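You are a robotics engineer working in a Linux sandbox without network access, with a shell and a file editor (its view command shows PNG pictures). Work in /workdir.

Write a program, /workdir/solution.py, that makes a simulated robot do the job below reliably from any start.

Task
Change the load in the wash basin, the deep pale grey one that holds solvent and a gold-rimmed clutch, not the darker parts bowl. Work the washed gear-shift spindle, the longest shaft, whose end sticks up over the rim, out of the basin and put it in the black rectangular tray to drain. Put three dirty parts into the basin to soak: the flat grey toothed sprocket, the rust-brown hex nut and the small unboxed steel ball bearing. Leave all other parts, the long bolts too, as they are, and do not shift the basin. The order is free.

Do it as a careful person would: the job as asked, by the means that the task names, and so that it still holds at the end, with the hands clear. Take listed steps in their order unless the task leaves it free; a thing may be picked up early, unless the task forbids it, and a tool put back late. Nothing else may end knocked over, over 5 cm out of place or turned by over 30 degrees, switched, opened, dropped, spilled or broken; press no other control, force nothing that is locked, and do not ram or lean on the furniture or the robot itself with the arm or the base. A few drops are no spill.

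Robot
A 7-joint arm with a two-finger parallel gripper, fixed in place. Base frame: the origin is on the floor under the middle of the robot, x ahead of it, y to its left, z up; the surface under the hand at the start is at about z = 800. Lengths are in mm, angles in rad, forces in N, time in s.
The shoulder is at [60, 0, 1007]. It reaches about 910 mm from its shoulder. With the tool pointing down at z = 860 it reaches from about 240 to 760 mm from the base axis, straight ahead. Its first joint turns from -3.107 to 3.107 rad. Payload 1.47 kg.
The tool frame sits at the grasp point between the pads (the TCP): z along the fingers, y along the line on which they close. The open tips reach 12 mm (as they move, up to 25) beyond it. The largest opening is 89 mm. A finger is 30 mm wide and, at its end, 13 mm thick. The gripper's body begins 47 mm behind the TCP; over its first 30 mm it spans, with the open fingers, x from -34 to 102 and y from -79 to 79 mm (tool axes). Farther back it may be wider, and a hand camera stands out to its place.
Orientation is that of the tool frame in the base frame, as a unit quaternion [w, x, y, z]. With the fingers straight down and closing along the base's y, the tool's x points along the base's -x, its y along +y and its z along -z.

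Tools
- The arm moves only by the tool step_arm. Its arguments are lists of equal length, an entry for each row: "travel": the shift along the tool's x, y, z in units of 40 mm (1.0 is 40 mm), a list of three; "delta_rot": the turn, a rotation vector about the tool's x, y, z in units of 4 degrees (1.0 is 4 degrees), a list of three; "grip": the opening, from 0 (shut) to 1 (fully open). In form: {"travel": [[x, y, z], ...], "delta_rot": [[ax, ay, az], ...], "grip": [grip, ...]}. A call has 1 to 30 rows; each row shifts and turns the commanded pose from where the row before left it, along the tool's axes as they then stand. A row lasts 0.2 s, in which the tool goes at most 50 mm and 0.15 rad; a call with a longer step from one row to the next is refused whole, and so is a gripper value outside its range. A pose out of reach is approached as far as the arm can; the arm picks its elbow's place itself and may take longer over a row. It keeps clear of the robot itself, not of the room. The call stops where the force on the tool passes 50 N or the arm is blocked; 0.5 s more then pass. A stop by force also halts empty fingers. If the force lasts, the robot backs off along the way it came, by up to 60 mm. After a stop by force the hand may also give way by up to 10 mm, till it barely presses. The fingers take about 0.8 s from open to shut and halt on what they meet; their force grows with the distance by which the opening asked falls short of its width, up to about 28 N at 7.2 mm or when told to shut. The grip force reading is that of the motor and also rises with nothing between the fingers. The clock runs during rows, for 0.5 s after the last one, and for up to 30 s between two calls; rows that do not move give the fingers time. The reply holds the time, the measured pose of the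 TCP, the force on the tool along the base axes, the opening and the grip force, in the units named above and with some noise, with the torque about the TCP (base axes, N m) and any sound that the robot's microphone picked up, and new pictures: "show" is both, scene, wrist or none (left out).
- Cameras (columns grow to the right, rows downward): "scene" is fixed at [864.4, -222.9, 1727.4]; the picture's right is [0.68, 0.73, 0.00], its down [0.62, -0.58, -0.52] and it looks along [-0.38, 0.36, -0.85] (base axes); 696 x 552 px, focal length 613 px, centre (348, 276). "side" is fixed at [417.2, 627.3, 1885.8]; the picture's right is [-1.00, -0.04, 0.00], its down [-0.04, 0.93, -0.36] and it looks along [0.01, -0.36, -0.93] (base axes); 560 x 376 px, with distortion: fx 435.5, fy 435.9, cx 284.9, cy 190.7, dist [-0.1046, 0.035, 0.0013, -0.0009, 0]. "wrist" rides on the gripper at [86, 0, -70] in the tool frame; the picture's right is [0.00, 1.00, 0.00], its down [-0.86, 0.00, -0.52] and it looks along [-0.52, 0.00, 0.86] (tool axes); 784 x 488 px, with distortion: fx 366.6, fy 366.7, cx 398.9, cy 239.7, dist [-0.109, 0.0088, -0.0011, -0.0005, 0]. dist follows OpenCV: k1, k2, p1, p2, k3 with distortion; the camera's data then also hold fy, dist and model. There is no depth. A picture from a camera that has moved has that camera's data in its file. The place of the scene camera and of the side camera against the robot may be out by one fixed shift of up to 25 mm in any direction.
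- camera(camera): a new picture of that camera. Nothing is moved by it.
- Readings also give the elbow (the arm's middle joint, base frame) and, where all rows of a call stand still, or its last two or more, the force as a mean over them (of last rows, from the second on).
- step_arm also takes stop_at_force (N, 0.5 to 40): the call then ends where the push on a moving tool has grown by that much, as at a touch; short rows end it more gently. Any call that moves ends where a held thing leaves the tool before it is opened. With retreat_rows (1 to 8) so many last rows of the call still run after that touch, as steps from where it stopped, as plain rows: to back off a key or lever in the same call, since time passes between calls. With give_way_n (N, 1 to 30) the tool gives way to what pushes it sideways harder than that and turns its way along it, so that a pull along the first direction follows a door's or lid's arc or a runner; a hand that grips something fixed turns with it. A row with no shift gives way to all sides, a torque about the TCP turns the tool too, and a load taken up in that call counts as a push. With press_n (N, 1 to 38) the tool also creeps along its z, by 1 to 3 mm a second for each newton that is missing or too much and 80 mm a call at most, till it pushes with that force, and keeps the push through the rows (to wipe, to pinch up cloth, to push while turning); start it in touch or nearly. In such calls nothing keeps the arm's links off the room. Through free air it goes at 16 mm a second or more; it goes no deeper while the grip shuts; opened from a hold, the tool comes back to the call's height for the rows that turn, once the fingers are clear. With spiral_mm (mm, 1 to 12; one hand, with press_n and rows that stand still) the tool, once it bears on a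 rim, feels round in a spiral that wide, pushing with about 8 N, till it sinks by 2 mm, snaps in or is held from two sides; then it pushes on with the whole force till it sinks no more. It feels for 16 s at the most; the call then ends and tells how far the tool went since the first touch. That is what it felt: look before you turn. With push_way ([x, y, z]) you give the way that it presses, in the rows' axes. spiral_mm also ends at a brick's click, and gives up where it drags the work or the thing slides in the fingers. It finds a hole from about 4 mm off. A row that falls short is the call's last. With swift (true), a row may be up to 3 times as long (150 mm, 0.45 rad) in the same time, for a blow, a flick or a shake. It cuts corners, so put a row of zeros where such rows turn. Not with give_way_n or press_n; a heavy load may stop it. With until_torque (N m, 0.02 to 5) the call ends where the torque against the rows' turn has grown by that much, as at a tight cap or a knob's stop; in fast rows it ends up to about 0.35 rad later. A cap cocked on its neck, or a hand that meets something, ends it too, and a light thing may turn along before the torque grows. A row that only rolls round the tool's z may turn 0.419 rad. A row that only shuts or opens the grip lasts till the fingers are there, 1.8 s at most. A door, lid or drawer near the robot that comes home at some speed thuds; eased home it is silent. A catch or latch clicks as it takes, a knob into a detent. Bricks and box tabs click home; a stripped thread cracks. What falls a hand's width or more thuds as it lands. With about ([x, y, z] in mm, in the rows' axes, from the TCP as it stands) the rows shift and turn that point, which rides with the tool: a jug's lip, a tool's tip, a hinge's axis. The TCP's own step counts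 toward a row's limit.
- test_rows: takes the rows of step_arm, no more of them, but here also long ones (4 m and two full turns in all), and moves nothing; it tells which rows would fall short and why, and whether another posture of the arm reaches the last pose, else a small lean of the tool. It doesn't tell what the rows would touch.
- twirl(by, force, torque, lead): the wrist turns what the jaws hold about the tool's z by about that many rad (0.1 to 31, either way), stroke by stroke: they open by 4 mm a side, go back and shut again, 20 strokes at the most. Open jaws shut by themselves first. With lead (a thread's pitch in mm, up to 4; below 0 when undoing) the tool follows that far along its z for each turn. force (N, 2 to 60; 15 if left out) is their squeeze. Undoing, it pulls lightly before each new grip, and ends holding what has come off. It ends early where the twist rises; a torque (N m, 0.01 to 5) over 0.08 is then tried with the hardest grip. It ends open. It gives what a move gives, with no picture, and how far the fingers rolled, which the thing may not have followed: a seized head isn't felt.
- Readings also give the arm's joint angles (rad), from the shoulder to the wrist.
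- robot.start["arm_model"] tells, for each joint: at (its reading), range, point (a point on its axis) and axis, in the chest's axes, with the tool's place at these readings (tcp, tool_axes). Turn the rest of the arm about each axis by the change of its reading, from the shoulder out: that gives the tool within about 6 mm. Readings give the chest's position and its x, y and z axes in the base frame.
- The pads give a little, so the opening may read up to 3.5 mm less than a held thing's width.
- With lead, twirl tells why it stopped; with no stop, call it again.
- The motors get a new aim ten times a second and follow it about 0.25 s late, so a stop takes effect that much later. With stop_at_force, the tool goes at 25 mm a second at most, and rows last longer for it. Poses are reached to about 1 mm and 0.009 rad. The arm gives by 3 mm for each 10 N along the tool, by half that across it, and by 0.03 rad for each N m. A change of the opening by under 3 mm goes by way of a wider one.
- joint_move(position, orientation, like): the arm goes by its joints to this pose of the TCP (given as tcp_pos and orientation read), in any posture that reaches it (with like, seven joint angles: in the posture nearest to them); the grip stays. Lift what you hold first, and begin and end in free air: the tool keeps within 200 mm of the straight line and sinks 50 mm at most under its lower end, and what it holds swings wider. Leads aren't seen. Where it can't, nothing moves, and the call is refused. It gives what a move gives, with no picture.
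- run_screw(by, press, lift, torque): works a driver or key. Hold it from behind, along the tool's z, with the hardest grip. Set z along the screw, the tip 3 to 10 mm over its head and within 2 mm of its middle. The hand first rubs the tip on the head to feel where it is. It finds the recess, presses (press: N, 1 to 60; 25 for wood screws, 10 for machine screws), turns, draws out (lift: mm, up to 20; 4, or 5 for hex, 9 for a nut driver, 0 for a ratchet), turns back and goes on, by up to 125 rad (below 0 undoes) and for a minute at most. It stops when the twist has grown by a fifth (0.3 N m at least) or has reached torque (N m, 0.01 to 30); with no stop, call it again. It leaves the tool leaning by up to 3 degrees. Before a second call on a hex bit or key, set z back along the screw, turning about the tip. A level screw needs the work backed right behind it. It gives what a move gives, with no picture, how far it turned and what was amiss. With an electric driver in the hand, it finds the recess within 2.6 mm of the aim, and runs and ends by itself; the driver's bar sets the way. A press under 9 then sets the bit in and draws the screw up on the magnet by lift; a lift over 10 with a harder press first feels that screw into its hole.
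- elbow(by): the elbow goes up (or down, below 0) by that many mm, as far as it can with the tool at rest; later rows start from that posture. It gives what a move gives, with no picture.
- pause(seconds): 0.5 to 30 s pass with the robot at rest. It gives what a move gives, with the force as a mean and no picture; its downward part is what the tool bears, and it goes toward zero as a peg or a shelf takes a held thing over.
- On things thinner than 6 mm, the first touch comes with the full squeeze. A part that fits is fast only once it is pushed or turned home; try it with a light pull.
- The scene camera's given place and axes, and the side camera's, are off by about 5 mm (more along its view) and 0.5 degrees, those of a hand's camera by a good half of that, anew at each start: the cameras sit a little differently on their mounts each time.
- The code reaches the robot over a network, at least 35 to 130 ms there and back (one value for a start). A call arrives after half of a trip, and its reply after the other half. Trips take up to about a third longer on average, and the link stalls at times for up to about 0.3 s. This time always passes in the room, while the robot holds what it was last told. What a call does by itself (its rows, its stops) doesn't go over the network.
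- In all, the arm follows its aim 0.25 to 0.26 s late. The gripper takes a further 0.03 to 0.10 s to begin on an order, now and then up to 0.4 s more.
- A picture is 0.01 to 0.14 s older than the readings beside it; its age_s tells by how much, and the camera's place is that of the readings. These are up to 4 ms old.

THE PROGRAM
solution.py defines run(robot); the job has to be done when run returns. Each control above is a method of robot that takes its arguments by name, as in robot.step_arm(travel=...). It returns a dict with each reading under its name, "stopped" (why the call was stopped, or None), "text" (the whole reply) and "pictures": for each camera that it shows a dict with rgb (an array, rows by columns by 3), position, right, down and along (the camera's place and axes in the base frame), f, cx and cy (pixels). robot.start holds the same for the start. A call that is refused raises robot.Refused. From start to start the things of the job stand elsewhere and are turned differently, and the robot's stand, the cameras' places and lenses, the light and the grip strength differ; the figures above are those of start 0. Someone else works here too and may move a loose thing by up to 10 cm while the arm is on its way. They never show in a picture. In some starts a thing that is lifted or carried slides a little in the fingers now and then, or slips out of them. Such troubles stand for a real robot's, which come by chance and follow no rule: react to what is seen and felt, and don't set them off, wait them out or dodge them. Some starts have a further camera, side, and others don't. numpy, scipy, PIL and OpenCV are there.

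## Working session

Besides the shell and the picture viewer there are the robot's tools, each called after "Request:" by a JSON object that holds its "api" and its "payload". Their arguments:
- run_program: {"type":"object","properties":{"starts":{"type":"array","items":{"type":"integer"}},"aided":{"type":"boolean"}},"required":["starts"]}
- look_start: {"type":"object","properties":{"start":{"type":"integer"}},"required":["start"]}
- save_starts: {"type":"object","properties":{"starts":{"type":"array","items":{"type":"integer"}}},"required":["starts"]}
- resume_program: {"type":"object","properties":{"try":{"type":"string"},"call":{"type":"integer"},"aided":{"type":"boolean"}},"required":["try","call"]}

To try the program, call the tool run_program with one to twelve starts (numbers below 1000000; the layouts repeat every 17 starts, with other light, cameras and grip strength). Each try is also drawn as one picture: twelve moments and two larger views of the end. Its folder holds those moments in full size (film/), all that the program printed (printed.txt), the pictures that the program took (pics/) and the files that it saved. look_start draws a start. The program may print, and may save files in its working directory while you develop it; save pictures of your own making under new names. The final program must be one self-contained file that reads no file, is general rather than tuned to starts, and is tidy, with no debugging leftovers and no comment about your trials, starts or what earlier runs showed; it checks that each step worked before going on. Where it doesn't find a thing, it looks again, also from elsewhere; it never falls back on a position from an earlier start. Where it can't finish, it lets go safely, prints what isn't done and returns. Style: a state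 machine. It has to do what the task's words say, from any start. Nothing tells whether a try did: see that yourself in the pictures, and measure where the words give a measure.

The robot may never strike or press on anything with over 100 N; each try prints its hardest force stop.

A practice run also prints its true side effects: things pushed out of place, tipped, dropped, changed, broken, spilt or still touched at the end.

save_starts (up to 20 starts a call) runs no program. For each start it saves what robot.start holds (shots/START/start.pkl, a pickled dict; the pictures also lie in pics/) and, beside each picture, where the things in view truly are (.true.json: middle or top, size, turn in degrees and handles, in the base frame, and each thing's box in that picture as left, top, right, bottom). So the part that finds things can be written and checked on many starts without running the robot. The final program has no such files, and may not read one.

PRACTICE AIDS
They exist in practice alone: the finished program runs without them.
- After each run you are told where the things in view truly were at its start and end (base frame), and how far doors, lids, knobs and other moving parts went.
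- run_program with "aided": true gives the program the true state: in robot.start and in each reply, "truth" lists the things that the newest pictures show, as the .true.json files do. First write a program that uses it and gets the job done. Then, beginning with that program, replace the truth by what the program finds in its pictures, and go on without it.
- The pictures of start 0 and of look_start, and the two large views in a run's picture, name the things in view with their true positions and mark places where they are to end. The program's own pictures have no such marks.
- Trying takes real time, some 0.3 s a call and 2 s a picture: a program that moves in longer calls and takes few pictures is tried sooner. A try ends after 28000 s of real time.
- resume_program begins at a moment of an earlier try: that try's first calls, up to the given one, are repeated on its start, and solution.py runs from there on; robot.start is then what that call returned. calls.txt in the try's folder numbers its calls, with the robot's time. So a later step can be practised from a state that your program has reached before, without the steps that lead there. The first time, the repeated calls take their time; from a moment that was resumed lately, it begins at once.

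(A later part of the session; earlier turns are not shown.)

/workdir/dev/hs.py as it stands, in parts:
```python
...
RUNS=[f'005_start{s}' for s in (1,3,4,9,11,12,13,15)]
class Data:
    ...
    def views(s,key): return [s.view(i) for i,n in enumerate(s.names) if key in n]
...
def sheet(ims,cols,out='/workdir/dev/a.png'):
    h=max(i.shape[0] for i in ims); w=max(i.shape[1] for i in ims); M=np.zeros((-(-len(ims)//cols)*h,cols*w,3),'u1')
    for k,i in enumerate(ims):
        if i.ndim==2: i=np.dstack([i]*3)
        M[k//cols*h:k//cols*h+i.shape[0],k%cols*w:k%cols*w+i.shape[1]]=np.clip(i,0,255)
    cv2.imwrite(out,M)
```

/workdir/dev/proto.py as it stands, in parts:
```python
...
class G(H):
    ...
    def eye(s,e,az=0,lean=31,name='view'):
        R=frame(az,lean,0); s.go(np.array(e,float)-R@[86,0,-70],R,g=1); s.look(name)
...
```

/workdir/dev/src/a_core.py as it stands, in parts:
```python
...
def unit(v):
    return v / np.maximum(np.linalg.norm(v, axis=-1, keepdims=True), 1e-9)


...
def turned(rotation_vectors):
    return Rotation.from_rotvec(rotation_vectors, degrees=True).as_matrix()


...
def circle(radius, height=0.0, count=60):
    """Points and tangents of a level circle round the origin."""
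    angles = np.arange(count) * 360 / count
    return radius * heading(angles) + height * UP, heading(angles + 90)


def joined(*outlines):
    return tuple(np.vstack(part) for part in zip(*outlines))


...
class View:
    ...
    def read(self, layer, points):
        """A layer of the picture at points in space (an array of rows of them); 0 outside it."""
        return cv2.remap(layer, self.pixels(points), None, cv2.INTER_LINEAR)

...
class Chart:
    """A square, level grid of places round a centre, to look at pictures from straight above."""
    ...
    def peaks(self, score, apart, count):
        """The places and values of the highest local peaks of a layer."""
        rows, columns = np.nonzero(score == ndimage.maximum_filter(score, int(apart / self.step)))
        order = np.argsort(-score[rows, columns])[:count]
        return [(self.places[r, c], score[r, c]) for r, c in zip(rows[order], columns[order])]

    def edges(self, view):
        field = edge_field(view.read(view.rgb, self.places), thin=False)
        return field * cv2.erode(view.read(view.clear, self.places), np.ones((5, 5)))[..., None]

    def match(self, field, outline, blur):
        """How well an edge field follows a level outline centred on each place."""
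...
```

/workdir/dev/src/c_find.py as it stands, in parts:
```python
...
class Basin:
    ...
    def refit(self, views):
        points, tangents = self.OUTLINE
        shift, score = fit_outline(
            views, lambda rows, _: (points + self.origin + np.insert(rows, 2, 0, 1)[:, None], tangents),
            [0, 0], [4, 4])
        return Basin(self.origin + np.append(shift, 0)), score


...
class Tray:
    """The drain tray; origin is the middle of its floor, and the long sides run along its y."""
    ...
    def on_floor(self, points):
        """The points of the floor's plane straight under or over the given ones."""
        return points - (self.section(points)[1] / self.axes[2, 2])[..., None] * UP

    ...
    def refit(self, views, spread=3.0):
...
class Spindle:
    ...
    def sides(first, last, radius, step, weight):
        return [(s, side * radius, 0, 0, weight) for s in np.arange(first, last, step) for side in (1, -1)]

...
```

```bash
cd /workdir/dev && cat > src/d_parts.py <<'E'


def polar_kernel(chart, radius):
    ticks = np.arange(-int(radius / chart.step) - 1, int(radius / chart.step) + 2) * chart.step
    x, y = np.meshgrid(ticks, ticks)
    return np.hypot(x, y), np.arctan2(y, x)


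def band(distance, radius, width):
    weight = np.exp(-((distance - radius) / width) ** 2)
    return weight / weight.sum()


def filtered(layer, kernel):
    return cv2.filter2D(layer, -1, kernel.astype(np.float32))


def rings(*radii):
    return joined(*[circle(radius, 0, 120) for radius in radii])


def sprocket_likeness(chart, view):
    """Fourteen teeth round a hub with concentric edges."""
    light = np.log(view.read(view.grey, chart.places) + 10)
    distance, angle = polar_kernel(chart, 33)
    rim = band(distance, 27.8, 1.8)
    teeth = np.hypot(filtered(light, rim * np.cos(14 * angle)), filtered(light, rim * np.sin(14 * angle)))
    fine = light - cv2.GaussianBlur(light, (0, 0), 5 / chart.step)
    teeth /= np.sqrt(filtered(fine * fine, rim).clip(0)) + 0.02
    return 0.8 * teeth + 0.6 * chart.match(chart.edges(view), rings(9.5, 9.5, 13.5, 22), 0.8)


def bearing_likeness(chart, view):
    """Two bright races with a duller shield between them, and nothing concentric beyond."""
    light = np.log(view.read(view.grey, chart.places) + 10)
    distance, _ = polar_kernel(chart, 18)
    shield = filtered(light, band(distance, 11.7, 1))
    races = np.minimum(*(filtered(light, band(distance, radius, 0.8)) - shield for radius in (8.6, 14.6)))
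    field = chart.edges(view)
    round_edges = np.minimum(chart.match(field, rings(7.3, 9.8), 0.8), chart.match(field, rings(13.7, 16), 0.8))
    beyond = np.maximum(chart.match(field, rings(22), 1), 0)
    return 0.8 * round_edges - 0.3 * beyond + 0.3 * np.tanh(races / 0.06)


def rust_layer(chart, view):
    rgb = view.read(view.rgb, chart.places)
    red, green, blue = np.moveaxis(rgb, -1, 0) / (rgb.mean(2) + 20)
    return np.clip((red - green - 0.5 * np.maximum(green - blue - 0.2, 0)) / 0.15 - 0.7, 0, 1)


def nut_likeness(chart, view):
    """A rust-coloured patch of the nut's size that stands alone."""
    rust = rust_layer(chart, view)
    distance, _ = polar_kernel(chart, 28)
    bore = chart.match(chart.edges(view), rings(5.5), 0.6)
    return (0.8 * filtered(rust, band(distance, 7.5, 2.5)) - 2 * filtered(rust, band(distance, 22, 3))
            + 0.25 * bore * filtered(rust, band(distance, 8, 2)))


@dataclass(frozen=True)
class Part:
    name: str
    width: float
    thickness: float
    likeness: object


PARTS = (Part("sprocket", 60.0, 7.0, sprocket_likeness), Part("hex nut", 23.0, 12.0, nut_likeness),
         Part("ball bearing", 32.0, 9.0, bearing_likeness))


def sightings(part, view, centre, half, step):
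    """Places where one view shows something like the part: (likeness, the middle of its top), best first."""
    chart = Chart(centre, half, step)
    steep = unit(view.eye - chart.places)[..., 2] > 0.62
    score = part.likeness(chart, view) * view.read(view.clear, chart.places) * steep
    return [(value, place) for place, value in chart.peaks(score, 30, 4)]


def locate_part(part, views, near, half):
    """The middle of the part's top and its likeness, from views that look at it from different sides."""
    chart = Chart(near, half + 50, 0.5)
    layers = [part.likeness(chart, view) * view.read(view.clear, chart.places) for view in views]
    heights = np.arange(BENCH + 3, near[2] + 45, 0.5)
    best = (-1.0, near)
    for first, layer in zip(views, layers):
        inside = np.linalg.norm(chart.places - near, axis=-1) < half
        for place, _ in chart.peaks(layer * inside, 20, 2):
            line = first.eye + (place - first.eye) * ((heights - first.eye[2]) / (near[2] - first.eye[2]))[:, None]
            crossings = [view.eye + (line - view.eye) * ((near[2] - view.eye[2]) / (heights - view.eye[2]))[:, None]
                         for view in views]
            score = np.mean([chart.at(other, points[None])[0] for other, points in zip(layers, crossings)], 0)
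            best = max(best, (score.max(), line[score.argmax()]), key=lambda found: found[0])
    return best
E
cat > t8.py <<'E'
from hs import *
N=dict(zip(('front sprocket','rusty nut','worn ball bearing'),PARTS))
for run in RUNS:
    D=Data(run); sv=[D.view(i) for i in range(4)]; T={}; t0=time.time()
    for v in sv+D.views('tray')[:1]+D.views('above')[::-1]:
        for k,t in v.T.items(): T.setdefault(k,t)
    for name,part in N.items():
        c=np.array(T[name]['centre']); S=[]
        for v in sv:
            S+=[(s,p) for s,p in sightings(part,v,np.r_[v.eye[:2],813],420,1.0)]
        good=[round(float(s),2) for s,p in S if np.hypot(*(p-c)[:2])<12]; bad=max(((s,p) for s,p in S if np.hypot(*(p-c)[:2])>12),key=lambda a:a[0])
        A=D.views('above'); o=[]
        for a,b in zip(A[::2],A[1::2]):
            if name in a.T:
                c=np.array(a.T[name]['centre'])+part.thickness/2*UP
                if np.hypot(*(c-(a.eye+b.eye)/2+[70,0,0])[:2])<10 and c[2]>800:
                    s,p=locate_part(part,[a,b],np.r_[c[:2]+5,815],40); o.append((round(float(s),2),(p-c).round(1).tolist()))
        print(run,name[-6:],good,'bad',round(bad[0],2),bad[1][:2],o)
    print(time.time()-t0)
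E
python t8.py
```

```text
005_start1 rocket [0.84, 0.84, 0.66] bad 0.59 [800.99 580.92] [(0.68, [0.1, -0.0, 1.5])]
005_start1 ty nut [0.99, 1.03, 1.03, 1.02] bad 0.57 [ 788.83 -253.25] [(0.99, [0.2, 0.6, -2.0])]
005_start1 earing [0.88, 0.73] bad 0.79 [441.83 173.75] [(0.8, [0.1, -0.1, 0.0]), (0.85, [0.1, -0.0, 1.0]), (0.86, [-0.6, 0.3, 0.0])]
14.602556467056274
005_start3 rocket [0.83, 0.88, 0.68] bad 0.6 [801.06 638.61] [(0.67, [0.6, 0.5, 1.5])]
005_start3 ty nut [1.03, 1.03, 1.01] bad 0.49 [ 791.93 -202.96] [(0.98, [-0.2, 0.2, -1.5])]
005_start3 earing [0.83] bad 0.64 [444.06 220.61] [(0.82, [0.5, 0.4, -0.5])]
12.566489458084106
005_start4 rocket [0.83, 0.84] bad 0.57 [797.77 694.92] [(0.56, [-0.0, 0.3, 1.0])]
005_start4 ty nut [0.97, 1.02, 0.7] bad 0.53 [ 788.54 -151.87] [(0.73, [-0.7, -0.7, -11.0])]
005_start4 earing [0.62, 0.77] bad 0.79 [439.77 268.92] [(0.74, [-0.5, 0.0, -0.5])]
11.708635330200195
005_start9 rocket [0.76, 0.84, 0.58] bad 0.58 [798.84 693.36] [(0.68, [-0.5, 0.2, 1.0])]
005_start9 ty nut [1.03, 1.03, 1.0] bad 0.51 [ 789.32 -155.19] [(1.01, [-0.8, -0.2, -1.0]), (1.0, [-0.1, 0.3, -2.0]), (1.01, [-0.4, 0.9, -1.0])]
005_start9 earing [0.71] bad 0.81 [439.84 269.36] [(0.79, [-0.5, -0.7, 0.0])]
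13.336195230484009
005_start11 rocket [0.86, 0.87, 0.65] bad 0.59 [853.44 632.75] [(0.63, [-0.7, -0.5, 2.0])]
005_start11 ty nut [1.03, 1.03, 1.02] bad 0.42 [ 839.7  -205.28] [(0.99, [-0.9, 0.1, -1.0])]
005_start11 earing [0.86, 0.76] bad 0.81 [492.44 215.75] [(0.81, [-0.8, -0.5, -1.0])]
9.557429552078247
005_start12 rocket [0.89] bad 0.59 [799.02 630.27] [(0.69, [-0.8, -1.2, 0.5])]
005_start12 ty nut [0.71, 1.03, 1.0] bad 0.44 [ 785.99 -206.05] [(0.98, [-0.5, -0.3, -1.5])]
005_start12 earing [0.78, 0.74] bad 0.76 [454.02 387.27] [(0.81, [-1.3, -0.9, 0.5])]
10.622805833816528
005_start13 rocket [0.83, 0.86, 0.65] bad 0.58 [802.11 581.54] [(0.67, [0.5, -0.1, 1.0])]
005_start13 ty nut [0.99, 1.03, 1.02, 1.02] bad 0.51 [ 785.28 -243.86] [(1.0, [0.5, -0.0, -0.5])]
005_start13 earing [0.74] bad 0.77 [444.28 173.14] [(0.81, [0.0, -0.0, -0.5])]
9.733447551727295
005_start15 rocket [0.83, 0.88, 0.65] bad 0.6 [800.92 639.81] [(0.66, [0.3, 0.2, 0.5])]
005_start15 ty nut [0.45, 1.03, 1.03, 1.02] bad 0.42 [ 791.56 -203.23] [(1.01, [-0.1, 0.9, -1.5])]
005_start15 earing [0.73] bad 0.77 [443.92 219.81] [(0.8, [-0.3, 0.3, 0.5])]
13.2191903591156
```

```bash
cd /workdir/dev && python - <<'E'
p='/workdir/dev/src/d_parts.py'; s=open(p).read()
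s=s.replace('''    return 0.8 * teeth + 0.6 * chart.match(chart.edges(view), rings(9.5, 9.5, 13.5, 22), 0.8)
''','''    hub = chart.match(chart.edges(view), rings(9.5, 9.5, 13.5, 22), 0.8)
    return np.minimum(1.7 * teeth, 0.8 * teeth + 0.8 * hub)
''')
s=s.replace('''    return 0.8 * round_edges - 0.3 * beyond + 0.3 * np.tanh(races / 0.06)
''','''    rusty = filtered(rust_layer(chart, view), band(distance, 9, 2))
    return 0.8 * round_edges - 0.3 * beyond + 0.3 * np.tanh(races / 0.06) - 0.6 * rusty
''')
s=s.replace('''    bore = chart.match(chart.edges(view), rings(5.5), 0.6)
    return (0.8 * filtered(rust, band(distance, 7.5, 2.5)) - 2 * filtered(rust, band(distance, 22, 3))
            + 0.25 * bore * filtered(rust, band(distance, 8, 2)))
''','''    bore = chart.match(chart.edges(view), rings(5.5, 5.5, 10.8), 0.6)
    patch = filtered(rust, band(distance, 7.5, 2.5))
    return patch * (0.7 + 0.4 * bore) - 2 * filtered(rust, band(distance, 24, 3))
''')
open(p,'w').write(s)
E
python t8.py
```

```text
005_start1 rocket [0.8, 0.81, 0.58] bad 0.43 [446.34 473.89] [(0.68, [0.3, -0.1, 2.0])]
005_start1 ty nut [1.03, 1.07, 1.06, 1.06] bad 0.59 [ 788.83 -253.25] [(1.0, [0.5, 0.8, -1.0])]
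005_start1 earing [0.88, 0.73] bad 0.56 [648.83 130.75] [(0.8, [0.1, -0.1, 0.0]), (0.85, [0.1, -0.0, 1.0]), (0.86, [-0.6, 0.3, 0.0])]
12.02067494392395
005_start3 rocket [0.77, 0.84, 0.55] bad 0.45 [783.06 229.61] [(0.68, [0.8, 0.6, 2.0])]
005_start3 ty nut [1.06, 1.06, 1.05] bad 0.5 [ 791.93 -203.96] [(1.0, [0.2, 0.5, -0.5])]
005_start3 earing [0.83] bad 0.54 [456.06 302.61] [(0.82, [0.5, 0.4, -0.5])]
9.694794654846191
005_start4 rocket [0.75, 0.87, 0.49] bad 0.45 [780.77 285.92] [(0.61, [-0.5, 0.2, 1.0])]
005_start4 ty nut [1.01, 1.05, 0.71] bad 0.55 [ 789.54 -153.87] [(0.72, [-0.7, -0.7, -11.0])]
005_start4 earing [0.62, 0.77] bad 0.62 [853.77 217.92] [(0.74, [-0.5, 0.0, -0.5])]
13.256004571914673
005_start9 rocket [0.68, 0.82, 0.49] bad 0.45 [779.84 284.36] [(0.69, [-0.2, 0.1, 2.0])]
005_start9 ty nut [1.07, 1.06, 1.03] bad 0.55 [ 789.32 -155.19] [(1.02, [-0.8, -0.2, -1.0]), (1.02, [-0.1, 0.3, -2.0]), (1.03, [-0.4, 0.9, -1.0])]
005_start9 earing [0.71] bad 0.61 [753.32 307.81] [(0.79, [-0.5, -0.7, 0.0])]
12.05250859260559
005_start11 rocket [0.83, 0.85, 0.54] bad 0.44 [356.82   9.74] [(0.64, [-0.3, -0.7, 3.0])]
005_start11 ty nut [1.07, 1.06, 1.05] bad 0.45 [ 839.7  -205.28] [(1.0, [-1.4, -0.1, 0.0])]
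005_start11 earing [0.86, 0.76] bad 0.53 [503.44 298.75] [(0.81, [-0.8, -0.5, -1.0])]
9.520771741867065
005_start12 rocket [0.89] bad 0.44 [778.02 224.27] [(0.72, [-0.5, -1.0, 1.5])]
005_start12 ty nut [0.74, 1.06, 1.03] bad 0.46 [ 785.99 -206.05] [(0.99, [-0.5, -0.3, -1.5])]
005_start12 earing [0.78, 0.74] bad 0.5 [795.02 248.27] [(0.8, [-1.3, -0.9, 0.5])]
10.092059850692749
005_start13 rocket [0.77, 0.84, 0.56] bad 0.44 [783.11 174.54] [(0.68, [0.4, -0.2, 2.5])]
005_start13 ty nut [1.04, 1.07, 1.05, 1.07] bad 0.48 [ 791.28 -253.86] [(1.02, [0.7, -0.1, 0.0])]
005_start13 earing [0.74] bad 0.54 [649.28 130.14] [(0.81, [0.0, -0.0, -0.5])]
11.809544086456299
005_start15 rocket [0.75, 0.84, 0.53] bad 0.48 [782.92 229.81] [(0.68, [-0.0, 0.3, 1.0])]
005_start15 ty nut [0.4, 1.07, 1.06, 1.06] bad 0.44 [ 791.56 -203.23] [(1.02, [-0.1, 0.9, -1.5])]
005_start15 earing [0.73] bad 0.51 [554.56  80.77] [(0.8, [-0.3, 0.3, 0.5])]
13.209857940673828
```

```bash
cd /workdir/dev && python - <<'E'
p='/workdir/dev/src/d_parts.py'; s=open(p).read()
s=s.replace('''    return np.clip((red - green - 0.5 * np.maximum(green - blue - 0.2, 0)) / 0.15 - 0.7, 0, 1)
''','''    orange = np.minimum(red - green - 0.5 * np.maximum(green - blue - 0.2, 0), 3 * (green - blue))
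    return np.clip(orange / 0.15 - 0.7, 0, 1)
''')
s+='''

def clutter(chart, views):
    """Where something lies on the chart's surface: sharp edges that every view puts at the same place."""
    agreed = np.ones(chart.places.shape[:2], np.float32)
    for view in views:
        rgb = view.read(view.rgb, chart.places)
        light = np.sqrt(rgb.mean(2) + 10)
        sharp = 0
        for layer in (light, (rgb[..., 0] - rgb[..., 2]) / light):
            fine = cv2.GaussianBlur(layer, (0, 0), 0.8 / chart.step) - cv2.GaussianBlur(layer, (0, 0), 2.5 / chart.step)
            sharp = np.maximum(sharp, np.abs(fine))
        hidden = view.read(view.clear, chart.places) < 0.99
        agreed = np.minimum(agreed, np.where(hidden, 1, ndimage.maximum_filter(sharp, int(3 / chart.step))))
    labels, _ = ndimage.label(ndimage.binary_closing(agreed > 0.16, iterations=2))
    return (labels > 0) & (np.bincount(labels.ravel())[labels] * chart.step ** 2 > 70)


def basin_floor(chart, views):
    """How taken each place of the basin's floor is (0 to 1); bare floor is dark under the solvent."""
    light = np.min([np.where(view.read(view.clear, chart.places) < 0.99, 255, view.read(view.grey, chart.places))
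                    for view in views], 0)
    light = np.log(cv2.GaussianBlur(light, (0, 0), 1 / chart.step) + 6)
    return np.clip((light - np.percentile(light, 15) - 0.25) / 0.6, 0, 1)
'''
open(p,'w').write(s)
E
cat > t9.py <<'E'
from hs import *
ims=[]
def ov(ch,v,m):
    im=v.read(v.rgb,ch.places)[...,::-1].copy(); im[...,2]+=120*m; return cv2.resize(im,(330,330))
for run in RUNS[:3]+RUNS[3:6]:
    D=Data(run); tv=D.views('tray'); tt=tv[0].T['drain tray']
    for vs in (tv[:2],tv[2:4]):
        tr,_=Tray(np.array(tt['centre'])-22*UP,turned([0,-2,tt['yaw']-180])).refit(vs)
        ch=Chart(tr.origin,175,1.); ch.places=tr.on_floor(ch.places)+4*UP; ims.append(ov(ch,vs[0],clutter(ch,vs)))
    A=D.views('above'); A=[a for a in A if 'worn ball bearing' in a.T and np.hypot(*(np.array(a.T['worn ball bearing']['centre'])-a.eye)[:2])<95][:2]
    ch=Chart(np.array(A[0].T['worn ball bearing']['centre']),90,1.); ims.append(ov(ch,A[0],clutter(ch,A)))
    bv=D.views('basin'); b=np.array(bv[0].T['wash basin']['centre'])-36*UP; ch=Chart(b,100,1.)
    ims.append(ov(ch,bv[1],basin_floor(ch,bv[:3]))); ims.append(ov(ch,bv[3],basin_floor(ch,bv[3:4]))); ims.append(ov(ch,bv[-1],basin_floor(ch,bv[-1:])))
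sheet(ims,6)
E
python t9.py
```

```text
(no output)
```

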